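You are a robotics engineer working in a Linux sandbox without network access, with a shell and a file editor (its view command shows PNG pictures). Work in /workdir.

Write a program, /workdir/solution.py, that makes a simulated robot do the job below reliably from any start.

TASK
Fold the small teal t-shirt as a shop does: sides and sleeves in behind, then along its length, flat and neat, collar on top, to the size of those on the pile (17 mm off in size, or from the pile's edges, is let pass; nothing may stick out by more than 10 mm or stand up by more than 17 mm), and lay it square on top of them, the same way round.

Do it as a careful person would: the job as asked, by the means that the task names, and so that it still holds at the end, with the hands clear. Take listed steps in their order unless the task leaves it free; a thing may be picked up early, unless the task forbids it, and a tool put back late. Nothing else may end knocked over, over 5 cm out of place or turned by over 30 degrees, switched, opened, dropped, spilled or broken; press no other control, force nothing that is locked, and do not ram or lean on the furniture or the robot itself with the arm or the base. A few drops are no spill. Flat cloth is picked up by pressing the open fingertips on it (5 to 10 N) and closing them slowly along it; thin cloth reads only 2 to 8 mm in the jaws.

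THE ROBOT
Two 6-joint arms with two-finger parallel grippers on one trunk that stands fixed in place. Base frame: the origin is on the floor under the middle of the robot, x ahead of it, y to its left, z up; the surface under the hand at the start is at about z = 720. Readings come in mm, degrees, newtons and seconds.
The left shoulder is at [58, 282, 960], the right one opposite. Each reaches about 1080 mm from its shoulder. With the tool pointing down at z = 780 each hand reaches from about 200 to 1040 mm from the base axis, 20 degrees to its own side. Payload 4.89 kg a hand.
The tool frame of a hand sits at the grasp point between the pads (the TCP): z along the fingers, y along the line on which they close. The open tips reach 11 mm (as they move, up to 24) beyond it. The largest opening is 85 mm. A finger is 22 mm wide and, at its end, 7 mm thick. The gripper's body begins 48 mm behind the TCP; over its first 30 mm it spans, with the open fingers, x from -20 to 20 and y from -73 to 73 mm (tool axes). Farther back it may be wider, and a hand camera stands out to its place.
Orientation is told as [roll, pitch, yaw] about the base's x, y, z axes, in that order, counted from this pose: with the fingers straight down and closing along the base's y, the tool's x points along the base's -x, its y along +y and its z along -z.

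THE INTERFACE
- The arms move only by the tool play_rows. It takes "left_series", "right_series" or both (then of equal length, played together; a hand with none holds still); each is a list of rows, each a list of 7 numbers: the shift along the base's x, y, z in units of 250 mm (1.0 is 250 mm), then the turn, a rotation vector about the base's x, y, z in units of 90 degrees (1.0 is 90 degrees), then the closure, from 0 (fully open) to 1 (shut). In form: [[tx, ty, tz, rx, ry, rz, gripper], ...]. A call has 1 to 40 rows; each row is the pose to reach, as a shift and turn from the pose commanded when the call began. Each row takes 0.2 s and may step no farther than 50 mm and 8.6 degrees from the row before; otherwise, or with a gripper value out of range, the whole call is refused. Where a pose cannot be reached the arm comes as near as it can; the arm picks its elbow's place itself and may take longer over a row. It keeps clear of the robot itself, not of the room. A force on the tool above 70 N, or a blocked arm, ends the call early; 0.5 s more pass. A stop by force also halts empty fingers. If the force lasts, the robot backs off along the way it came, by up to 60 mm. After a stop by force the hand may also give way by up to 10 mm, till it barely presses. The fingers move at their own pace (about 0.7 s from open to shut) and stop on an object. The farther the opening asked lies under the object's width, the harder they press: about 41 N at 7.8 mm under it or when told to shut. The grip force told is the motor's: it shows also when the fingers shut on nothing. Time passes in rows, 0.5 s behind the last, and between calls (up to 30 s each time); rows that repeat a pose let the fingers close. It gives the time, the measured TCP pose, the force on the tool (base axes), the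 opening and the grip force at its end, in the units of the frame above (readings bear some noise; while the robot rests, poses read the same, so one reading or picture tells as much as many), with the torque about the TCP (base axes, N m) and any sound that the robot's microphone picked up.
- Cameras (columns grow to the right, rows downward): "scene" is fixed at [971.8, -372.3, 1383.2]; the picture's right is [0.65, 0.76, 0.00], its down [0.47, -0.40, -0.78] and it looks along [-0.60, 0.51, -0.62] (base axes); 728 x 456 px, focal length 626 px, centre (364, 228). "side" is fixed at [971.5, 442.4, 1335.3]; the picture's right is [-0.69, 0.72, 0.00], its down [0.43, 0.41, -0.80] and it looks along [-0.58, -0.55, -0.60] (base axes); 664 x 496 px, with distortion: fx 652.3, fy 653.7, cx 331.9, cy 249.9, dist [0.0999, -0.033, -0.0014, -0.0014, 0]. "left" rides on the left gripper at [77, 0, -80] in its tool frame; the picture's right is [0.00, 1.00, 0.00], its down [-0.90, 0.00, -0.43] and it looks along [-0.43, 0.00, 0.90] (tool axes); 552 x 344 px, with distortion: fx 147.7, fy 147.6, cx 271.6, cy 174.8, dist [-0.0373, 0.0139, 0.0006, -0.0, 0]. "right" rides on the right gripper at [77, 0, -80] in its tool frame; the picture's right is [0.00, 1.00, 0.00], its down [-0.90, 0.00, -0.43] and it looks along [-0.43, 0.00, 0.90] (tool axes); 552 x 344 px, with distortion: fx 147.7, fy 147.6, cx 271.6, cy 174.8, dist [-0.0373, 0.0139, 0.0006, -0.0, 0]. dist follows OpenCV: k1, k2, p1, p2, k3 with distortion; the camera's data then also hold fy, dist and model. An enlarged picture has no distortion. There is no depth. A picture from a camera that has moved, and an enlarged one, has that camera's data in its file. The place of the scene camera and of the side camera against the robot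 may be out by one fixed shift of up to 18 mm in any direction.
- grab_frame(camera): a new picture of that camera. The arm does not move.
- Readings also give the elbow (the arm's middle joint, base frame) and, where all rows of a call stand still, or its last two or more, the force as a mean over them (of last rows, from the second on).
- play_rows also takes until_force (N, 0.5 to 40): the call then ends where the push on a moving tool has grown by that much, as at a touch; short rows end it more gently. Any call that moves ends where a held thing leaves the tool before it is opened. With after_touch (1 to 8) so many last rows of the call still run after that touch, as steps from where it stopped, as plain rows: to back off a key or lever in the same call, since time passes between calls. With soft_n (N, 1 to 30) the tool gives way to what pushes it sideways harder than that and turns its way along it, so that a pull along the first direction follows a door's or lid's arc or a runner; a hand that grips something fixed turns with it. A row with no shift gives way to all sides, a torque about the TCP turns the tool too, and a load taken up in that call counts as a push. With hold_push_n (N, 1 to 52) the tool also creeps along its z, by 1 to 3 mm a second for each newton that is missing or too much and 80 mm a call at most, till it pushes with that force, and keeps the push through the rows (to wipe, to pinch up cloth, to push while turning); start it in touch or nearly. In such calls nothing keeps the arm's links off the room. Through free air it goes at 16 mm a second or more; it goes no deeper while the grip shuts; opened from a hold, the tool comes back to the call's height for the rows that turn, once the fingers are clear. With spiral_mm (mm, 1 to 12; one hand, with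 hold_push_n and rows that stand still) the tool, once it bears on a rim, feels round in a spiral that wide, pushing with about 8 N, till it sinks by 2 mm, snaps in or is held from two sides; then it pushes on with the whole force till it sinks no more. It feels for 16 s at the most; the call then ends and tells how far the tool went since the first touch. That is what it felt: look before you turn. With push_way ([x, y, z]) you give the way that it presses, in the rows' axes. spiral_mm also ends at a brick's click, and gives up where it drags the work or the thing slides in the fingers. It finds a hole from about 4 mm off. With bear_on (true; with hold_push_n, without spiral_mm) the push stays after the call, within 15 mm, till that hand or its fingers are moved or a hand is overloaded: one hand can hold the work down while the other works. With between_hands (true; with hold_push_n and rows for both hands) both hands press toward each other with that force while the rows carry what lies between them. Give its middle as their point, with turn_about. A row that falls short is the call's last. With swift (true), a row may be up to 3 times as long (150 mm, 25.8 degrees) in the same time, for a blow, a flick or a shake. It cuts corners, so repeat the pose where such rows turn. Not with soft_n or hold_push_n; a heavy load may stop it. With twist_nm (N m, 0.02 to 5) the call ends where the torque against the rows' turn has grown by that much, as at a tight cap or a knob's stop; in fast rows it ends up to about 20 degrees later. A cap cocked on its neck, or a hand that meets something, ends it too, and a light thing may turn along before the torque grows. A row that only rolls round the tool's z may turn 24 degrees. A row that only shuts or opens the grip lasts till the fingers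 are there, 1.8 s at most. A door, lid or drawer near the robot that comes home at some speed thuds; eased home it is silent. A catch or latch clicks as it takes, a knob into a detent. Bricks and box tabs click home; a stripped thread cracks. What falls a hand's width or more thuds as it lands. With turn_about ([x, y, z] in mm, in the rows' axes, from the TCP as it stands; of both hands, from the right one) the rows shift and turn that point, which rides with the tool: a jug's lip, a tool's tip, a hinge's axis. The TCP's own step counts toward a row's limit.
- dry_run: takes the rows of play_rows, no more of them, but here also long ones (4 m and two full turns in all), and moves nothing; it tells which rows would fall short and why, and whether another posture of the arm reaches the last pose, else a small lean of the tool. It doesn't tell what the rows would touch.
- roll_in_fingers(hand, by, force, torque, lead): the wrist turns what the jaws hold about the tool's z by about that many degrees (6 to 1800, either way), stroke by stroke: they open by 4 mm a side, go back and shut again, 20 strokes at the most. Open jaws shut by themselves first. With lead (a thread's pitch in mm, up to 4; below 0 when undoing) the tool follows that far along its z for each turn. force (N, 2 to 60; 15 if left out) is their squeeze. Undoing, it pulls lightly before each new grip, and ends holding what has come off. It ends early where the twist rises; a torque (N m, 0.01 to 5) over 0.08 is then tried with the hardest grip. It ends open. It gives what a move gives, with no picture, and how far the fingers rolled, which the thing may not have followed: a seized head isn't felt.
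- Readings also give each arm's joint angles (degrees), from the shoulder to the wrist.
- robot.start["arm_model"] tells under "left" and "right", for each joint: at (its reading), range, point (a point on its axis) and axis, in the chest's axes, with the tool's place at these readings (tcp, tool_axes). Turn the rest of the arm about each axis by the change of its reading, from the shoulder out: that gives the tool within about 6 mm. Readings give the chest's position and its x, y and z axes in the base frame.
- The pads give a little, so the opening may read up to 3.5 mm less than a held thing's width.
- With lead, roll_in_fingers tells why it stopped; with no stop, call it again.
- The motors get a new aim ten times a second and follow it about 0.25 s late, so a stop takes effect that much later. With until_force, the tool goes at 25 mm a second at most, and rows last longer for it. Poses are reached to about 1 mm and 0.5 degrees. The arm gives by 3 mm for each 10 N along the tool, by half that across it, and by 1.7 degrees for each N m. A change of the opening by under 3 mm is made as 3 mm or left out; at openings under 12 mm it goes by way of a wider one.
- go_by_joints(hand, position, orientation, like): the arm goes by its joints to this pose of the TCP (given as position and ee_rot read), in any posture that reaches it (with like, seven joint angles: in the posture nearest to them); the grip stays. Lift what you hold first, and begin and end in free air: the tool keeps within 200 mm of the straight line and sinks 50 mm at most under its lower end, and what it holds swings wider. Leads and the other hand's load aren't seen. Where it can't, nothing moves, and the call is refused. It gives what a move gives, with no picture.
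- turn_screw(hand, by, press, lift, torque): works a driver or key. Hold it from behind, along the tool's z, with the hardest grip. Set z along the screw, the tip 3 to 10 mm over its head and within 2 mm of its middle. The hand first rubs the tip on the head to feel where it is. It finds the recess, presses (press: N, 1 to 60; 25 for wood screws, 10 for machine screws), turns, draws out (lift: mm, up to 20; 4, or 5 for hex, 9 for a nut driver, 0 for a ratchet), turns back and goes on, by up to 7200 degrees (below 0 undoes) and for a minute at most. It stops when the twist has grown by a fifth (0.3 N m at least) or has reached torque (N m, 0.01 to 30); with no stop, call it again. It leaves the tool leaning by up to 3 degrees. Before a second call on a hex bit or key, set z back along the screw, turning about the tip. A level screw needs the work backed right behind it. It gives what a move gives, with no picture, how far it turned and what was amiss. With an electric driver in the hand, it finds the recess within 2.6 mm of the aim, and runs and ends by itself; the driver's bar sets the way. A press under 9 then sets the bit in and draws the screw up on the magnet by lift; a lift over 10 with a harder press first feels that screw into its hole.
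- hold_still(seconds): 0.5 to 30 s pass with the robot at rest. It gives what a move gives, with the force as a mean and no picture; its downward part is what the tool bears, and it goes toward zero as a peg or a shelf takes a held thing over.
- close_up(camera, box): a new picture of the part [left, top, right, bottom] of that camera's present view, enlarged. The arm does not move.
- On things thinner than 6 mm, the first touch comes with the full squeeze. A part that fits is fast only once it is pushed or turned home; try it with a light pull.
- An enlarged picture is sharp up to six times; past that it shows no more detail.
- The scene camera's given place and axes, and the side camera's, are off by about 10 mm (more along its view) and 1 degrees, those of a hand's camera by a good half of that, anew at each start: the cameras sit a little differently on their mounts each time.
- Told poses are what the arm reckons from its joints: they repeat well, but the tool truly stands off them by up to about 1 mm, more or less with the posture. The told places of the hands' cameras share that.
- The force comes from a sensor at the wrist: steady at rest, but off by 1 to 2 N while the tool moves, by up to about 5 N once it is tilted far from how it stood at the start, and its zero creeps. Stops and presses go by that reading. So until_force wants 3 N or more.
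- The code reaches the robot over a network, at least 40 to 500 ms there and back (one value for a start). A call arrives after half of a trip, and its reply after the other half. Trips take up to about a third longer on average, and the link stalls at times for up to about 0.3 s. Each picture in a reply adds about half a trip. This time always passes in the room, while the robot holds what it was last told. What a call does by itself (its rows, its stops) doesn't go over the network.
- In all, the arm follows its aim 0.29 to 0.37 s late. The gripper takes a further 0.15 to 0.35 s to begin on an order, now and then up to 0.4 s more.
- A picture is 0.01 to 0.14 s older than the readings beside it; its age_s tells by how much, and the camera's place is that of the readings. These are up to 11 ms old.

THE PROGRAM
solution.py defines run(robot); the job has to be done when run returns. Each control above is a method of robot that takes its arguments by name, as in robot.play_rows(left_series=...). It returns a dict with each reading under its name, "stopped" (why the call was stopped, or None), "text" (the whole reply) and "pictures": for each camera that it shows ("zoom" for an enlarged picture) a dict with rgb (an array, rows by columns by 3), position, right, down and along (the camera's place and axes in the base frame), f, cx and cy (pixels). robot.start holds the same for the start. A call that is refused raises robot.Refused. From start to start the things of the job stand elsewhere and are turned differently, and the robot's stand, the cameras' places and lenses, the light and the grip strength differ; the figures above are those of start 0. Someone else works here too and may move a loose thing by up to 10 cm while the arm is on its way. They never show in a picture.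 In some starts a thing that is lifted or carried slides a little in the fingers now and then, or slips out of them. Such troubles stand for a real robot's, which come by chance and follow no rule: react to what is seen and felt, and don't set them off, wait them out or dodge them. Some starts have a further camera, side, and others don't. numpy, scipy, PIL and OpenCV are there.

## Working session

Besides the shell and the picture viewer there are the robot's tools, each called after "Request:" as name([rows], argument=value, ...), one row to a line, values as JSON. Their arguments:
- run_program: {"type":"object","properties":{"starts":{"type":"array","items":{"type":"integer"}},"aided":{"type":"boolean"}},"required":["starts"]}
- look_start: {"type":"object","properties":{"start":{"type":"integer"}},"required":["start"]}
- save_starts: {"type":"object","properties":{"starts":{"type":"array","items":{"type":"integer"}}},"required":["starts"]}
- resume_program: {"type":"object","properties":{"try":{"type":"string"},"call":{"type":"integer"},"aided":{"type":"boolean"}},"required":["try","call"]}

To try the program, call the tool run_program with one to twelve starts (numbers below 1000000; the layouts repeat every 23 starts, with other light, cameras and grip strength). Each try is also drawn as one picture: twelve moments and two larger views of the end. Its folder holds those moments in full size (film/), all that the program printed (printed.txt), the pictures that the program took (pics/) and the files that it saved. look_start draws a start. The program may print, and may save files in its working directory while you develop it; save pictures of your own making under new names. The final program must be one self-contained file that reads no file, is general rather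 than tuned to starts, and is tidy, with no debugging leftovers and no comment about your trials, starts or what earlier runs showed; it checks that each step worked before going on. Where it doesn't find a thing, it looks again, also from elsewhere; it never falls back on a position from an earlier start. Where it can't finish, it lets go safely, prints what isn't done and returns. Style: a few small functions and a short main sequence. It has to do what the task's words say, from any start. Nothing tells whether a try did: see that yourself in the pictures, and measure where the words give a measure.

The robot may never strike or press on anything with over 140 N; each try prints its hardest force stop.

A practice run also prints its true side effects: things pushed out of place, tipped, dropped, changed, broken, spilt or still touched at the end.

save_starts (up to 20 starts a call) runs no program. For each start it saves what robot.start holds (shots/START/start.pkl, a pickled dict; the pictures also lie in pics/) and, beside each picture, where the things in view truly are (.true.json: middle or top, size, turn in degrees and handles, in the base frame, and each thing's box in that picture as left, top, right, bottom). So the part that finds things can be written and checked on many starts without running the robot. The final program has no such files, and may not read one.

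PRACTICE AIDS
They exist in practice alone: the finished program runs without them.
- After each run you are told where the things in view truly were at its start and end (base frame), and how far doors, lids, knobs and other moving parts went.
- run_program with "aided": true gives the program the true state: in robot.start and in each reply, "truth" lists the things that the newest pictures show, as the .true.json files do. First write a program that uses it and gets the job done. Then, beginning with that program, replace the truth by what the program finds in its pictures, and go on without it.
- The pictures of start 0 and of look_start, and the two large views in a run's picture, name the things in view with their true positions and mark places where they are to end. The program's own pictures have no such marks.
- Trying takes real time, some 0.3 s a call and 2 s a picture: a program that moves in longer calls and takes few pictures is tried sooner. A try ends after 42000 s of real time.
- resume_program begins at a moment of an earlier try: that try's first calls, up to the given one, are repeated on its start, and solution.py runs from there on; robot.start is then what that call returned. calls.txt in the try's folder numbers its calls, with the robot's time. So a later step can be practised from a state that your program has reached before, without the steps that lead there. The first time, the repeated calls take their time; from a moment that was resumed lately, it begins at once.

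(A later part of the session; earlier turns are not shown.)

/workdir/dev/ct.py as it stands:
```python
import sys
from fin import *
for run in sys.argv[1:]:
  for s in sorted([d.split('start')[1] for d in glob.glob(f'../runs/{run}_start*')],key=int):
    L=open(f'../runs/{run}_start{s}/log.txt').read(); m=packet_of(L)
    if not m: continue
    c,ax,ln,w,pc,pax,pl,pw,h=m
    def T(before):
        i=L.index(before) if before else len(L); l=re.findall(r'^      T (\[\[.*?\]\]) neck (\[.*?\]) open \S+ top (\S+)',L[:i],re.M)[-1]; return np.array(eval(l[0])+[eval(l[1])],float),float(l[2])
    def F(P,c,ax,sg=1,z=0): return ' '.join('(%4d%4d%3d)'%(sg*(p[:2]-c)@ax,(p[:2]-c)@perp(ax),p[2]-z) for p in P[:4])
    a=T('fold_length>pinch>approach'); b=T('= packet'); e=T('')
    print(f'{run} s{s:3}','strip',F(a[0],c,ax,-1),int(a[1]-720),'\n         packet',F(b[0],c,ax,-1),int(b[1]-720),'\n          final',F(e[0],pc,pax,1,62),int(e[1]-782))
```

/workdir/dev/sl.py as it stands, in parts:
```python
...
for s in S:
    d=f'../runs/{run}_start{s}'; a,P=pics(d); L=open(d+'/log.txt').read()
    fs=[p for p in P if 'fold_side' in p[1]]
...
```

Request:
run_program(starts=[1,2,4,6,8,9,11,13,15,17,19,22], aided=true)

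```text
start 1: the program ran to its end; ended at 265 s after 135 calls; force stops 0; side effects: none; picture: runs/020_start1/film.png
truly, at the start (base frame, mm): small teal t-shirt middle [669.0, -50.0, 746.0], its own corners (two of the hem, then the upper outer ends) [[687.0, -54.0, 721.0], [645.0, -2.0, 721.0], [618.0, 31.0, 725.0], [744.0, -113.0, 721.0]], the middle of its top edge [652.0, 64.0, 721.0], 24% lying open; folded t-shirt middle [555.0, -304.0, 772.0], turned -93.0 degrees; folded t-shirt middle [553.0, -306.0, 751.0], turned -92.0 degrees; folded t-shirt middle [559.0, -314.0, 730.0], turned -95.0 degrees; walnut peg middle [700.0, 374.0, 737.0], turned -90.0 degrees; walnut peg middle [650.0, 374.0, 737.0], turned -90.0 degrees; walnut peg middle [700.0, 420.0, 737.0], turned -90.0 degrees; walnut peg middle [650.0, 420.0, 737.0], turned -90.0 degrees; peg holder middle [675.0, 420.0, 729.0], turned -90.0 degrees; walnut peg middle [700.0, 466.0, 737.0], turned -90.0 degrees; walnut peg middle [650.0, 466.0, 737.0], turned -90.0 degrees; raised panel middle [547.0, 425.0, 729.0], turned -90.0 degrees; raised panel middle [455.0, 425.0, 729.0], turned -90.0 degrees
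truly, at the end (base frame, mm): small teal t-shirt middle [546.0, -309.0, 797.0], its own corners (two of the hem, then the upper outer ends) [[641.0, -268.0, 793.0], [611.0, -342.0, 794.0], [607.0, -338.0, 797.0], [597.0, -356.0, 805.0]], the middle of its top edge [670.0, -304.0, 783.0], 29% lying open; folded t-shirt middle [555.0, -304.0, 772.0], turned -93.0 degrees; folded t-shirt middle [553.0, -306.0, 751.0], turned -92.0 degrees; walnut peg middle [650.0, 466.0, 737.0], turned -90.0 degrees; walnut peg middle [650.0, 420.0, 737.0], turned -90.0 degrees; walnut peg middle [700.0, 466.0, 737.0], turned -90.0 degrees; walnut peg middle [700.0, 420.0, 737.0], turned -90.0 degrees; walnut peg middle [650.0, 374.0, 737.0], turned -90.0 degrees; peg holder middle [675.0, 420.0, 729.0], turned -90.0 degrees; folded t-shirt middle [559.0, -314.0, 730.0], turned -95.0 degrees; walnut peg middle [700.0, 374.0, 737.0], turned -90.0 degrees; raised panel middle [547.0, 425.0, 729.0], turned -90.0 degrees; raised panel middle [455.0, 425.0, 729.0], turned -90.0 degrees

start 2: the program ran to its end; ended at 271 s after 135 calls; force stops 0; side effects: none; picture: runs/020_start2/film.png
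truly, at the start (base frame, mm): small teal t-shirt middle [647.0, 36.0, 746.0], its own corners (two of the hem, then the upper outer ends) [[662.0, 24.0, 721.0], [649.0, 90.0, 721.0], [641.0, 131.0, 725.0], [685.0, -55.0, 721.0]], the middle of its top edge [686.0, 145.0, 721.0], 24% lying open; walnut peg middle [700.0, 474.0, 737.0], turned -90.0 degrees; walnut peg middle [650.0, 474.0, 737.0], turned -90.0 degrees; folded t-shirt middle [594.0, -243.0, 772.0], turned -88.0 degrees; walnut peg middle [700.0, 520.0, 737.0], turned -90.0 degrees; walnut peg middle [650.0, 520.0, 737.0], turned -90.0 degrees; folded t-shirt middle [595.0, -241.0, 751.0], turned -87.0 degrees; peg holder middle [675.0, 520.0, 729.0], turned -90.0 degrees; walnut peg middle [700.0, 566.0, 737.0], turned -90.0 degrees; walnut peg middle [650.0, 566.0, 737.0], turned -90.0 degrees; folded t-shirt middle [601.0, -248.0, 730.0], turned -89.0 degrees; raised panel middle [547.0, 525.0, 729.0], turned -90.0 degrees; raised panel middle [455.0, 525.0, 729.0], turned -90.0 degrees
truly, at the end (base frame, mm): small teal t-shirt middle [588.0, -251.0, 796.0], its own corners (two of the hem, then the upper outer ends) [[685.0, -182.0, 792.0], [660.0, -269.0, 785.0], [666.0, -291.0, 788.0], [621.0, -295.0, 812.0]], the middle of its top edge [707.0, -230.0, 783.0], 28% lying open; folded t-shirt middle [594.0, -243.0, 772.0], turned -88.0 degrees; folded t-shirt middle [595.0, -241.0, 751.0], turned -87.0 degrees; walnut peg middle [650.0, 520.0, 737.0], turned -90.0 degrees; walnut peg middle [650.0, 566.0, 737.0], turned -90.0 degrees; walnut peg middle [650.0, 474.0, 737.0], turned -90.0 degrees; walnut peg middle [700.0, 520.0, 737.0], turned -90.0 degrees; walnut peg middle [700.0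, 566.0, 737.0], turned -90.0 degrees; walnut peg middle [700.0, 474.0, 737.0], turned -90.0 degrees; folded t-shirt middle [601.0, -248.0, 730.0], turned -89.0 degrees; peg holder middle [675.0, 520.0, 729.0], turned -90.0 degrees; raised panel middle [547.0, 525.0, 729.0], turned -90.0 degrees; raised panel middle [455.0, 525.0, 729.0], turned -90.0 degrees

start 4: the program ran to its end; ended at 317 s after 135 calls; force stops 0; side effects: none; picture: runs/020_start4/film.png
truly, at the start (base frame, mm): small teal t-shirt middle [733.0, -87.0, 746.0], its own corners (two of the hem, then the upper outer ends) [[749.0, -97.0, 721.0], [727.0, -34.0, 721.0], [712.0, 6.0, 725.0], [784.0, -172.0, 721.0]], the middle of its top edge [755.0, 26.0, 721.0], 24% lying open; folded t-shirt middle [757.0, -342.0, 772.0], turned -96.0 degrees; folded t-shirt middle [755.0, -346.0, 751.0], turned -95.0 degrees; folded t-shirt middle [761.0, -354.0, 730.0], turned -97.0 degrees; raised panel middle [605.0, 375.0, 729.0], turned -90.0 degrees; raised panel middle [697.0, 375.0, 729.0], turned -90.0 degrees; walnut peg middle [800.0, 324.0, 737.0], turned -90.0 degrees; walnut peg middle [800.0, 370.0, 737.0], turned -90.0 degrees; walnut peg middle [850.0, 324.0, 737.0], turned -90.0 degrees; peg holder middle [825.0, 370.0, 729.0], turned -90.0 degrees; walnut peg middle [800.0, 416.0, 737.0], turned -90.0 degrees; walnut peg middle [850.0, 370.0, 737.0], turned -90.0 degrees; walnut peg middle [850.0, 416.0, 737.0], turned -90.0 degrees
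truly, at the end (base frame, mm): small teal t-shirt middle [744.0, -342.0, 795.0], its own corners (two of the hem, then the upper outer ends) [[871.0, -315.0, 790.0], [853.0, -394.0, 799.0], [791.0, -369.0, 789.0], [741.0, -363.0, 797.0]], the middle of its top edge [846.0, -341.0, 790.0], 27% lying open; folded t-shirt middle [757.0, -342.0, 772.0], turned -96.0 degrees; folded t-shirt middle [755.0, -346.0, 751.0], turned -95.0 degrees; walnut peg middle [800.0, 416.0, 737.0], turned -90.0 degrees; walnut peg middle [800.0, 370.0, 737.0], turned -90.0 degrees; walnut peg middle [850.0, 416.0, 737.0], turned -90.0 degrees; folded t-shirt middle [761.0, -354.0, 730.0], turned -97.0 degrees; walnut peg middle [850.0, 370.0, 737.0], turned -90.0 degrees; walnut peg middle [800.0, 324.0, 737.0], turned -90.0 degrees; peg holder middle [825.0, 370.0, 729.0], turned -90.0 degrees; raised panel middle [697.0, 375.0, 729.0], turned -90.0 degrees; walnut peg middle [850.0, 324.0, 737.0], turned -90.0 degrees; raised panel middle [605.0, 375.0, 729.0], turned -90.0 degrees

start 6: the program ran to its end; ended at 288 s after 135 calls; force stops 0; side effects: none; picture: runs/020_start6/film.png
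truly, at the start (base frame, mm): small teal t-shirt middle [717.0, 109.0, 746.0], its own corners (two of the hem, then the upper outer ends) [[735.0, 104.0, 721.0], [698.0, 159.0, 721.0], [675.0, 194.0, 725.0], [787.0, 39.0, 721.0]], the middle of its top edge [711.0, 224.0, 721.0], 24% lying open; folded t-shirt middle [756.0, -104.0, 772.0], turned -94.0 degrees; folded t-shirt middle [755.0, -106.0, 751.0], turned -93.0 degrees; folded t-shirt middle [760.0, -114.0, 730.0], turned -95.0 degrees; raised panel middle [505.0, 575.0, 729.0], turned -90.0 degrees; walnut peg middle [700.0, 524.0, 737.0], turned -90.0 degrees; raised panel middle [597.0, 575.0, 729.0], turned -90.0 degrees; walnut peg middle [750.0, 524.0, 737.0], turned -90.0 degrees; walnut peg middle [700.0, 570.0, 737.0], turned -90.0 degrees; peg holder middle [725.0, 570.0, 729.0], turned -90.0 degrees; walnut peg middle [750.0, 570.0, 737.0], turned -90.0 degrees; walnut peg middle [700.0, 616.0, 737.0], turned -90.0 degrees
truly, at the end (base frame, mm): small teal t-shirt middle [748.0, -106.0, 795.0], its own corners (two of the hem, then the upper outer ends) [[857.0, -78.0, 787.0], [836.0, -130.0, 797.0], [808.0, -140.0, 796.0], [776.0, -161.0, 803.0]], the middle of its top edge [857.0, -102.0, 785.0], 27% lying open; folded t-shirt middle [756.0, -104.0, 772.0], turned -94.0 degrees; walnut peg middle [700.0, 616.0, 737.0], turned -90.0 degrees; folded t-shirt middle [755.0, -106.0, 751.0], turned -93.0 degrees; walnut peg middle [700.0, 570.0, 737.0], turned -90.0 degrees; walnut peg middle [750.0, 616.0, 737.0], turned -90.0 degrees; walnut peg middle [750.0, 570.0, 737.0], turned -90.0 degrees; walnut peg middle [700.0, 524.0, 737.0], turned -90.0 degrees; peg holder middle [725.0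, 570.0, 729.0], turned -90.0 degrees; walnut peg middle [750.0, 524.0, 737.0], turned -90.0 degrees; folded t-shirt middle [760.0, -114.0, 730.0], turned -95.0 degrees; raised panel middle [597.0, 575.0, 729.0], turned -90.0 degrees; raised panel middle [505.0, 575.0, 729.0], turned -90.0 degrees

start 8: the program ran to its end; ended at 218 s after 85 calls; force stops 0; side effects: none; picture: runs/020_start8/film.png
truly, at the start (base frame, mm): small teal t-shirt middle [676.0, 181.0, 746.0], its own corners (two of the hem, then the upper outer ends) [[693.0, 174.0, 721.0], [661.0, 232.0, 721.0], [640.0, 269.0, 725.0], [740.0, 105.0, 721.0]], the middle of its top edge [679.0, 296.0, 721.0], 24% lying open; folded t-shirt middle [686.0, -173.0, 772.0], turned -84.0 degrees; walnut peg middle [650.0, 524.0, 737.0], turned -90.0 degrees; folded t-shirt middle [687.0, -168.0, 751.0], turned -83.0 degrees; walnut peg middle [700.0, 524.0, 737.0], turned -90.0 degrees; raised panel middle [547.0, 575.0, 729.0], turned -90.0 degrees; folded t-shirt middle [694.0, -175.0, 730.0], turned -86.0 degrees; walnut peg middle [650.0, 570.0, 737.0], turned -90.0 degrees; raised panel middle [455.0, 575.0, 729.0], turned -90.0 degrees; peg holder middle [675.0, 570.0, 729.0], turned -90.0 degrees; walnut peg middle [700.0, 570.0, 737.0], turned -90.0 degrees; walnut peg middle [650.0, 616.0, 737.0], turned -90.0 degrees; walnut peg middle [700.0, 616.0, 737.0], turned -90.0 degrees
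truly, at the end (base frame, mm): small teal t-shirt middle [624.0, 177.0, 724.0], its own corners (two of the hem, then the upper outer ends) [[843.0, 335.0, 734.0], [845.0, 44.0, 724.0], [486.0, 48.0, 727.0], [492.0, 276.0, 731.0]], the middle of its top edge [429.0, 159.0, 722.0], 87% lying open; folded t-shirt middle [686.0, -173.0, 772.0], turned -84.0 degrees; folded t-shirt middle [687.0, -168.0, 751.0], turned -83.0 degrees; walnut peg middle [650.0, 616.0, 737.0], turned -90.0 degrees; walnut peg middle [650.0, 570.0, 737.0], turned -90.0 degrees; walnut peg middle [700.0, 616.0, 737.0], turned -90.0 degrees; walnut peg middle [700.0, 570.0, 737.0], turned -90.0 degrees; walnut peg middle [650.0, 524.0, 737.0], turned -90.0 degrees; folded t-shirt middle [694.0, -175.0, 730.0], turned -86.0 degrees; peg holder middle [675.0, 570.0, 729.0], turned -90.0 degrees; walnut peg middle [700.0, 524.0, 737.0], turned -90.0 degrees; raised panel middle [547.0, 575.0, 729.0], turned -90.0 degrees; raised panel middle [455.0, 575.0, 729.0], turned -90.0 degrees

start 9: the program ran to its end; ended at 335 s after 148 calls; force stops 0; side effects: none; picture: runs/020_start9/film.png
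truly, at the start (base frame, mm): small teal t-shirt middle [805.0, 252.0, 746.0], its own corners (two of the hem, then the upper outer ends) [[819.0, 239.0, 721.0], [811.0, 306.0, 721.0], [805.0, 347.0, 725.0], [836.0, 158.0, 721.0]], the middle of its top edge [851.0, 358.0, 721.0], 24% lying open; raised panel middle [605.0, 625.0, 729.0], turned -90.0 degrees; folded t-shirt middle [824.0, -130.0, 772.0], turned -79.0 degrees; raised panel middle [697.0, 625.0, 729.0], turned -90.0 degrees; folded t-shirt middle [824.0, -125.0, 751.0], turned -78.0 degrees; walnut peg middle [800.0, 574.0, 737.0], turned -90.0 degrees; folded t-shirt middle [831.0, -130.0, 730.0], turned -81.0 degrees; walnut peg middle [800.0, 620.0, 737.0], turned -90.0 degrees
truly, at the end (base frame, mm): small teal t-shirt middle [802.0, -147.0, 798.0], its own corners (two of the hem, then the upper outer ends) [[840.0, -133.0, 784.0], [892.0, -186.0, 785.0], [876.0, -180.0, 790.0], [847.0, -141.0, 788.0]], the middle of its top edge [930.0, -125.0, 784.0], 29% lying open; folded t-shirt middle [822.0, -130.0, 772.0], turned -81.0 degrees; folded t-shirt middle [823.0, -126.0, 751.0], turned -78.0 degrees; walnut peg middle [800.0, 620.0, 737.0], turned -90.0 degrees; walnut peg middle [850.0, 666.0, 737.0], turned -90.0 degrees; walnut peg middle [850.0, 620.0, 737.0], turned -90.0 degrees; walnut peg middle [800.0, 574.0, 737.0], turned -90.0 degrees; folded t-shirt middle [831.0, -130.0, 730.0], turned -81.0 degrees; peg holder middle [825.0, 620.0, 729.0], turned -90.0 degrees; walnut peg middle [850.0, 574.0, 737.0], turned -90.0 degrees; raised panel middle [697.0, 625.0, 729.0], turned -90.0 degrees; raised panel middle [605.0, 625.0, 729.0], turned -90.0 degrees

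start 11: the program ran to its end; ended at 281 s after 140 calls; force stops 0; side effects: none; picture: runs/020_start11/film.png
truly, at the start (base frame, mm): small teal t-shirt middle [598.0, -149.0, 746.0], its own corners (two of the hem, then the upper outer ends) [[612.0, -162.0, 721.0], [604.0, -95.0, 721.0], [599.0, -54.0, 725.0], [628.0, -243.0, 721.0]], the middle of its top edge [645.0, -43.0, 721.0], 24% lying open; folded t-shirt middle [663.0, -503.0, 772.0], turned -95.0 degrees; folded t-shirt middle [662.0, -506.0, 751.0], turned -94.0 degrees; walnut peg middle [600.0, 224.0, 737.0], turned -90.0 degrees; folded t-shirt middle [667.0, -514.0, 730.0], turned -97.0 degrees; walnut peg middle [650.0, 224.0, 737.0], turned -90.0 degrees; walnut peg middle [600.0, 270.0, 737.0], turned -90.0 degrees; walnut peg middle [650.0, 270.0, 737.0], turned -90.0 degrees; raised panel middle [497.0, 275.0, 729.0], turned -90.0 degrees; peg holder middle [625.0, 270.0, 729.0], turned -90.0 degrees; walnut peg middle [600.0, 316.0, 737.0], turned -90.0 degrees; walnut peg middle [650.0, 316.0, 737.0], turned -90.0 degrees; raised panel middle [405.0, 275.0, 729.0], turned -90.0 degrees
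truly, at the end (base frame, mm): small teal t-shirt middle [629.0, -478.0, 798.0], its own corners (two of the hem, then the upper outer ends) [[713.0, -466.0, 787.0], [698.0, -508.0, 787.0], [680.0, -520.0, 792.0], [663.0, -522.0, 807.0]], the middle of its top edge [744.0, -494.0, 784.0], 28% lying open; folded t-shirt middle [650.0, -478.0, 772.0], turned -99.0 degrees; folded t-shirt middle [649.0, -485.0, 751.0], turned -97.0 degrees; walnut peg middle [600.0, 316.0, 737.0], turned -90.0 degrees; walnut peg middle [600.0, 270.0, 737.0], turned -90.0 degrees; walnut peg middle [650.0, 316.0, 737.0], turned -90.0 degrees; walnut peg middle [650.0, 270.0, 737.0], turned -90.0 degrees; walnut peg middle [600.0, 224.0, 737.0], turned -90.0 degrees; folded t-shirt middle [654.0, -493.0, 730.0], turned -100.0 degrees; peg holder middle [625.0, 270.0, 729.0], turned -90.0 degrees; walnut peg middle [650.0, 224.0, 737.0], turned -90.0 degrees; raised panel middle [497.0, 275.0, 729.0], turned -90.0 degrees; raised panel middle [405.0, 275.0, 729.0], turned -90.0 degrees

start 13: the program ran to its end; ended at 283 s after 135 calls; force stops 0; side effects: none; picture: runs/020_start13/film.png
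truly, at the start (base frame, mm): small teal t-shirt middle [784.0, 91.0, 746.0], its own corners (two of the hem, then the upper outer ends) [[801.0, 82.0, 721.0], [775.0, 144.0, 721.0], [758.0, 182.0, 725.0], [840.0, 9.0, 721.0]], the middle of its top edge [799.0, 205.0, 721.0], 24% lying open; raised panel middle [655.0, 525.0, 729.0], turned -90.0 degrees; raised panel middle [747.0, 525.0, 729.0], turned -90.0 degrees; walnut peg middle [850.0, 474.0, 737.0], turned -90.0 degrees; walnut peg middle [850.0, 520.0, 737.0], turned -90.0 degrees; walnut peg middle [900.0, 474.0, 737.0], turned -90.0 degrees; peg holder middle [875.0, 520.0, 729.0], turned -90.0 degrees; walnut peg middle [850.0, 566.0, 737.0], turned -90.0 degrees; walnut peg middle [900.0, 520.0, 737.0], turned -90.0 degrees; folded t-shirt middle [807.0, -228.0, 772.0], turned -59.0 degrees; folded t-shirt middle [805.0, -233.0, 751.0], turned -58.0 degrees; folded t-shirt middle [814.0, -235.0, 730.0], turned -61.0 degrees
truly, at the end (base frame, mm): small teal t-shirt middle [804.0, -233.0, 794.0], its own corners (two of the hem, then the upper outer ends) [[872.0, -145.0, 787.0], [918.0, -223.0, 788.0], [868.0, -232.0, 790.0], [838.0, -182.0, 794.0]], the middle of its top edge [895.0, -172.0, 784.0], 28% lying open; folded t-shirt middle [807.0, -228.0, 772.0], turned -59.0 degrees; folded t-shirt middle [805.0, -233.0, 751.0], turned -58.0 degrees; walnut peg middle [850.0, 566.0, 737.0], turned -90.0 degrees; walnut peg middle [850.0, 520.0, 737.0], turned -90.0 degrees; walnut peg middle [900.0, 566.0, 737.0], turned -90.0 degrees; walnut peg middle [900.0, 520.0, 737.0], turned -90.0 degrees; folded t-shirt middle [814.0, -235.0, 730.0], turned -61.0 degrees; walnut peg middle [850.0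, 474.0, 737.0], turned -90.0 degrees; peg holder middle [875.0, 520.0, 729.0], turned -90.0 degrees; walnut peg middle [900.0, 474.0, 737.0], turned -90.0 degrees; raised panel middle [747.0, 525.0, 729.0], turned -90.0 degrees

start 15: the program ran to its end; ended at 317 s after 134 calls; force stops 0; side effects: none; picture: runs/020_start15/film.png
truly, at the start (base frame, mm): small teal t-shirt middle [719.0, 147.0, 746.0], its own corners (two of the hem, then the upper outer ends) [[738.0, 148.0, 721.0], [683.0, 187.0, 721.0], [649.0, 211.0, 725.0], [810.0, 107.0, 721.0]], the middle of its top edge [672.0, 252.0, 721.0], 24% lying open; folded t-shirt middle [707.0, -79.0, 772.0], turned -57.0 degrees; folded t-shirt middle [704.0, -84.0, 751.0], turned -56.0 degrees; folded t-shirt middle [713.0, -86.0, 730.0], turned -59.0 degrees; raised panel middle [505.0, 625.0, 729.0], turned -90.0 degrees; walnut peg middle [700.0, 574.0, 737.0], turned -90.0 degrees; raised panel middle [597.0, 625.0, 729.0], turned -90.0 degrees; walnut peg middle [750.0, 574.0, 737.0], turned -90.0 degrees; walnut peg middle [700.0, 620.0, 737.0], turned -90.0 degrees; peg holder middle [725.0, 620.0, 729.0], turned -90.0 degrees; walnut peg middle [750.0, 620.0, 737.0], turned -90.0 degrees; walnut peg middle [700.0, 666.0, 737.0], turned -90.0 degrees
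truly, at the end (base frame, mm): small teal t-shirt middle [695.0, -104.0, 795.0], its own corners (two of the hem, then the upper outer ends) [[754.0, -21.0, 787.0], [824.0, -131.0, 776.0], [753.0, -81.0, 791.0], [728.0, -129.0, 805.0]], the middle of its top edge [785.0, -31.0, 784.0], 29% lying open; folded t-shirt middle [707.0, -79.0, 772.0], turned -57.0 degrees; folded t-shirt middle [704.0, -84.0, 751.0], turned -56.0 degrees; walnut peg middle [700.0, 666.0, 737.0], turned -90.0 degrees; walnut peg middle [700.0, 620.0, 737.0], turned -90.0 degrees; walnut peg middle [750.0, 666.0, 737.0], turned -90.0 degrees; walnut peg middle [750.0, 620.0, 737.0], turned -90.0 degrees; folded t-shirt middle [713.0, -86.0, 730.0], turned -59.0 degrees; walnut peg middle [700.0, 574.0, 737.0], turned -90.0 degrees; peg holder middle [725.0, 620.0, 729.0], turned -90.0 degrees; walnut peg middle [750.0, 574.0, 737.0], turned -90.0 degrees; raised panel middle [597.0, 625.0, 729.0], turned -90.0 degrees; raised panel middle [505.0, 625.0, 729.0], turned -90.0 degrees

start 17: the program ran to its end; ended at 272 s after 134 calls; force stops 0; side effects: none; picture: runs/020_start17/film.png
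truly, at the start (base frame, mm): small teal t-shirt middle [595.0, -114.0, 746.0], its own corners (two of the hem, then the upper outer ends) [[614.0, -119.0, 721.0], [573.0, -65.0, 721.0], [547.0, -32.0, 725.0], [670.0, -179.0, 721.0]], the middle of its top edge [581.0, 0.0, 721.0], 24% lying open; folded t-shirt middle [639.0, -384.0, 772.0], turned -117.0 degrees; folded t-shirt middle [635.0, -379.0, 751.0], turned -116.0 degrees; folded t-shirt middle [638.0, -387.0, 730.0], turned -118.0 degrees; walnut peg middle [650.0, 274.0, 737.0], turned -90.0 degrees; walnut peg middle [700.0, 274.0, 737.0], turned -90.0 degrees; walnut peg middle [650.0, 320.0, 737.0], turned -90.0 degrees; raised panel middle [547.0, 325.0, 729.0], turned -90.0 degrees; raised panel middle [455.0, 325.0, 729.0], turned -90.0 degrees; walnut peg middle [700.0, 320.0, 737.0], turned -90.0 degrees; peg holder middle [675.0, 320.0, 729.0], turned -90.0 degrees; walnut peg middle [650.0, 366.0, 737.0], turned -90.0 degrees; walnut peg middle [700.0, 366.0, 737.0], turned -90.0 degrees
truly, at the end (base frame, mm): small teal t-shirt middle [627.0, -380.0, 794.0], its own corners (two of the hem, then the upper outer ends) [[742.0, -382.0, 787.0], [684.0, -447.0, 794.0], [678.0, -378.0, 787.0], [643.0, -436.0, 801.0]], the middle of its top edge [735.0, -423.0, 784.0], 29% lying open; folded t-shirt middle [639.0, -384.0, 772.0], turned -117.0 degrees; folded t-shirt middle [635.0, -379.0, 751.0], turned -116.0 degrees; walnut peg middle [650.0, 366.0, 737.0], turned -90.0 degrees; walnut peg middle [650.0, 320.0, 737.0], turned -90.0 degrees; walnut peg middle [700.0, 366.0, 737.0], turned -90.0 degrees; folded t-shirt middle [638.0, -387.0, 730.0], turned -118.0 degrees; walnut peg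 middle [700.0, 320.0, 737.0], turned -90.0 degrees; walnut peg middle [650.0, 274.0, 737.0], turned -90.0 degrees; peg holder middle [675.0, 320.0, 729.0], turned -90.0 degrees; walnut peg middle [700.0, 274.0, 737.0], turned -90.0 degrees; raised panel middle [547.0, 325.0, 729.0], turned -90.0 degrees; raised panel middle [455.0, 325.0, 729.0], turned -90.0 degrees

start 19: the program ran to its end; ended at 285 s after 145 calls; force stops 0; side effects: none; picture: runs/020_start19/film.png
truly, at the start (base frame, mm): small teal t-shirt middle [643.0, -96.0, 746.0], its own corners (two of the hem, then the upper outer ends) [[660.0, -102.0, 721.0], [625.0, -45.0, 721.0], [603.0, -10.0, 725.0], [710.0, -168.0, 721.0]], the middle of its top edge [640.0, 19.0, 721.0], 24% lying open; folded t-shirt middle [757.0, -414.0, 772.0], turned -93.0 degrees; folded t-shirt middle [756.0, -416.0, 751.0], turned -92.0 degrees; walnut peg middle [700.0, 324.0, 737.0], turned -90.0 degrees; walnut peg middle [750.0, 324.0, 737.0], turned -90.0 degrees; walnut peg middle [700.0, 370.0, 737.0], turned -90.0 degrees; folded t-shirt middle [762.0, -424.0, 730.0], turned -95.0 degrees; walnut peg middle [750.0, 370.0, 737.0], turned -90.0 degrees; peg holder middle [725.0, 370.0, 729.0], turned -90.0 degrees; walnut peg middle [700.0, 416.0, 737.0], turned -90.0 degrees; raised panel middle [597.0, 375.0, 729.0], turned -90.0 degrees; walnut peg middle [750.0, 416.0, 737.0], turned -90.0 degrees; raised panel middle [505.0, 375.0, 729.0], turned -90.0 degrees
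truly, at the end (base frame, mm): small teal t-shirt middle [734.0, -394.0, 796.0], its own corners (two of the hem, then the upper outer ends) [[824.0, -354.0, 786.0], [813.0, -436.0, 784.0], [792.0, -420.0, 794.0], [797.0, -414.0, 808.0]], the middle of its top edge [854.0, -406.0, 780.0], 29% lying open; folded t-shirt middle [737.0, -389.0, 772.0], turned -93.0 degrees; folded t-shirt middle [736.0, -391.0, 751.0], turned -92.0 degrees; walnut peg middle [700.0, 324.0, 737.0], turned -90.0 degrees; walnut peg middle [750.0, 370.0, 737.0], turned -90.0 degrees; walnut peg middle [750.0, 324.0, 737.0], turned -90.0 degrees; folded t-shirt middle [741.0, -399.0, 730.0], turned -95.0 degrees; peg holder middle [725.0, 370.0, 729.0], turned -90.0 degrees; raised panel middle [505.0, 375.0, 729.0], turned -90.0 degrees

start 22: the program ran to its end; ended at 308 s after 135 calls; force stops 0; side effects: none; picture: runs/020_start22/film.png
truly, at the start (base frame, mm): small teal t-shirt middle [692.0, -17.0, 746.0], its own corners (two of the hem, then the upper outer ends) [[708.0, -27.0, 721.0], [686.0, 36.0, 721.0], [673.0, 76.0, 725.0], [741.0, -103.0, 721.0]], the middle of its top edge [716.0, 95.0, 721.0], 24% lying open; folded t-shirt middle [683.0, -360.0, 772.0], turned -77.0 degrees; folded t-shirt middle [683.0, -356.0, 751.0], turned -76.0 degrees; folded t-shirt middle [691.0, -359.0, 730.0], turned -79.0 degrees; raised panel middle [555.0, 425.0, 729.0], turned -90.0 degrees; walnut peg middle [750.0, 374.0, 737.0], turned -90.0 degrees; raised panel middle [647.0, 425.0, 729.0], turned -90.0 degrees; walnut peg middle [750.0, 420.0, 737.0], turned -90.0 degrees; walnut peg middle [800.0, 374.0, 737.0], turned -90.0 degrees; peg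 holder middle [775.0, 420.0, 729.0], turned -90.0 degrees; walnut peg middle [800.0, 420.0, 737.0], turned -90.0 degrees; walnut peg middle [750.0, 466.0, 737.0], turned -90.0 degrees; walnut peg middle [800.0, 466.0, 737.0], turned -90.0 degrees
truly, at the end (base frame, mm): small teal t-shirt middle [677.0, -368.0, 795.0], its own corners (two of the hem, then the upper outer ends) [[770.0, -301.0, 793.0], [785.0, -390.0, 790.0], [749.0, -389.0, 790.0], [713.0, -403.0, 799.0]], the middle of its top edge [781.0, -329.0, 786.0], 28% lying open; folded t-shirt middle [683.0, -360.0, 772.0], turned -77.0 degrees; folded t-shirt middle [683.0, -356.0, 751.0], turned -76.0 degrees; walnut peg middle [750.0, 420.0, 737.0], turned -90.0 degrees; walnut peg middle [750.0, 466.0, 737.0], turned -90.0 degrees; walnut peg middle [750.0, 374.0, 737.0], turned -90.0 degrees; walnut peg middle [800.0, 420.0, 737.0], turned -90.0 degrees; walnut peg middle [800.0, 466.0, 737.0], turned -90.0 degrees; folded t-shirt middle [691.0, -359.0, 730.0], turned -79.0 degrees; walnut peg middle [800.0, 374.0, 737.0], turned -90.0 degrees; peg holder middle [775.0, 420.0, 729.0], turned -90.0 degrees; raised panel middle [647.0, 425.0, 729.0], turned -90.0 degrees; raised panel middle [555.0, 425.0, 729.0], turned -90.0 degrees
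```

```bash
cd /workdir/dev; grep -H -e PRINT -e '= hold' -e Traceback ../runs/020_start*/log.txt | sed 's/..\/runs\/020_//;s/\/log.txt//'; python3 ct.py 020 | awk '/strip/{a=$1" "$2; s=$NF} /packet/{p=$NF} /final/{print a, "strip",s,"packet",p,"final",$NF}'; python3 sl.py 020; python3 fin.py 020
```

```text
start1:   = hold -10 0 -20 66 0
start1:   = hold -10 0 -20 66 0
start11:   = hold 5 0 -29 78 46
start11:   = hold 5 0 -29 78 23
start11:   = hold 5 0 -29 78 23
start13:   = hold -28 0 -30 66 0
start13:   = hold -28 0 -30 66 0
start15:   = hold -28 12 -30 66 0
start15:   = hold -28 12 -30 66 0
start15:PRINT Not done: the shirt lies on the pile, but is off the pile's size or edges
start17:   = hold 5 0 -8 66 0
start17:   = hold 5 0 -8 66 0
start19:   = hold -4 0 -29 78 40
start19:   = hold 2 0 -29 78 7
start19:   = hold 2 0 -29 78 7
start2:   = hold -1 0 -11 66 0
start2:   = hold -1 0 -11 66 0
start22:   = hold -4 0 -17 66 0
start22:   = hold -4 0 -17 66 0
start4:   = hold 5 0 -23 78 0
start4:   = hold 5 0 -23 78 0
start6:   = hold -1 0 -11 66 0
start6:   = hold -1 0 -11 66 0
start8:PRINT Not done: the shirt does not lie flat
start9:   = hold -25 0 -30 66 0
start9:   = hold -25 0 -30 66 0
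020 s1 strip 34 packet 40 final 34
020 s2 strip 45 packet 46 final 40
020 s4 strip 36 packet 40 final 36
020 s6 strip 38 packet 41 final 31
020 s9 strip 39 packet 44 final 38
020 s11 strip 36 packet 42 final 40
020 s13 strip 39 packet 41 final 32
020 s15 strip 34 packet 40 final 35
020 s17 strip 28 packet 39 final 31
020 s19 strip 36 packet 39 final 35
020 s22 strip 31 packet 37 final 32
s1  l flat 104 222 | moved 146 210 | pinch 145 202 | t 102   0 (104) -25 ( 93) -39 | end  88  87  86  78  69
s2  l flat 109 235 | moved 152 228 | pinch 153 221 | t 113 -17 ( 98) -33 ( 90) -41 | end  88  85  86  91  89
s4  l flat 109 225 | moved 152 208 | pinch 153 206 | t 111  -2 ( 98) -18 ( 91) -26 | end  91  89  88  85  80
s6  l flat 103 239 | moved 156 230 | pinch 156 224 | t 105 -17 (110) -51 ( 90) -55 | end  86  83  82  82  81
s9  l flat  89 203 | moved 105 193 | pinch 116 185 | t  92  15 ( 98)  -4 ( 87)  -7 | end  86  89  91  89  74
s11 l flat  93 222 | moved 143 212 | pinch 149 208 | t 102  -9 ( 95) -24 ( 90) -35 | end  87  87  89  85  76
s13 l flat  83 214 | moved 124 203 | pinch 141 190 | t  90  16 ( 97)   2 ( 88)   0 | end  86  85  85  84  83
s15 l flat 103 224 | moved 149 218 | pinch 148 210 | t 104  -6 (108) -40 ( 93) -54 | end  87  85  83  87  82
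s17 l flat 109 238 | moved 153 228 | pinch 155 224 | t 117 -21 ( 99) -40 ( 90) -49 | end  89  87  87  93  86
s19 l flat  96 224 | moved 152 218 | pinch 154 215 | t 101 -12 ( 94) -23 ( 89) -31 | end  87  81  84  84  82
s22 l flat 109 232 | moved 149 219 | pinch 148 214 | t 112 -16 (102) -45 ( 89) -55 | end  81  83  84  83  80
s1  r flat  91 199 | moved 124 186 | pinch 128 182 | t  87  19 ( 98)   0 ( 83)   0 | end  84  85  86  83  76 | left now  96  95  93  86  77
s2  r flat  90 192 | moved 122 190 | pinch 132 178 | t  85  23 ( 86)  23 ( 86)  22 | end  86  77  78  78  75 | left now  86  86  88  91  86
s4  r flat  84 205 | moved 126 194 | pinch 129 188 | t  84  13 ( 93)   2 ( 86)   0 | end  88  86  89  88  85 | left now  95  93  90  86  80
s6  r flat  81 208 | moved 119 194 | pinch 136 174 | t  89  34 ( 95)  24 ( 89)  23 | end  94  92  93  91  86 | left now  90  87  86  83  77
s9  r flat  85 202 | moved 119 191 | pinch 124 182 | t  84  14 ( 97)  -4 ( 82)  -5 | end  79  83  84  84  84 | left now  98  98  97  93  74
s11 r flat  92 207 | moved 128 191 | pinch 132 184 | t  87  16 ( 98)  -3 ( 84)  -3 | end  84  82  84  84  81 | left now  99  95  95  89  76
s13 r flat  78 196 | moved 106 196 | pinch 125 176 | t  88  22 ( 92)  10 ( 84)  10 | end  84  85  89  89  80 | left now  94  93  89  85  80
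s15 r flat  94 211 | moved 130 201 | pinch 132 190 | t  88   8 ( 99) -11 ( 81) -11 | end  78  82  84  84  79 | left now  99  95  91  91  82
s17 r flat 109 219 | moved 151 203 | pinch 152 182 | t 102  24 (105)   0 ( 89)  -1 | end  90  88  88  86  85 | left now  93  93  91  93  84
s19 r flat  90 209 | moved 130 198 | pinch 131 190 | t  84  11 (101) -10 ( 83) -11 | end  82  82  83  82  78 | left now  93  89  90  88  82
s22 r flat  82 202 | moved 115 192 | pinch 126 181 | t  77  16 ( 91)   5 ( 85)   1 | end  85  87  89  86  81 | left now  87  88  88  84  76
```

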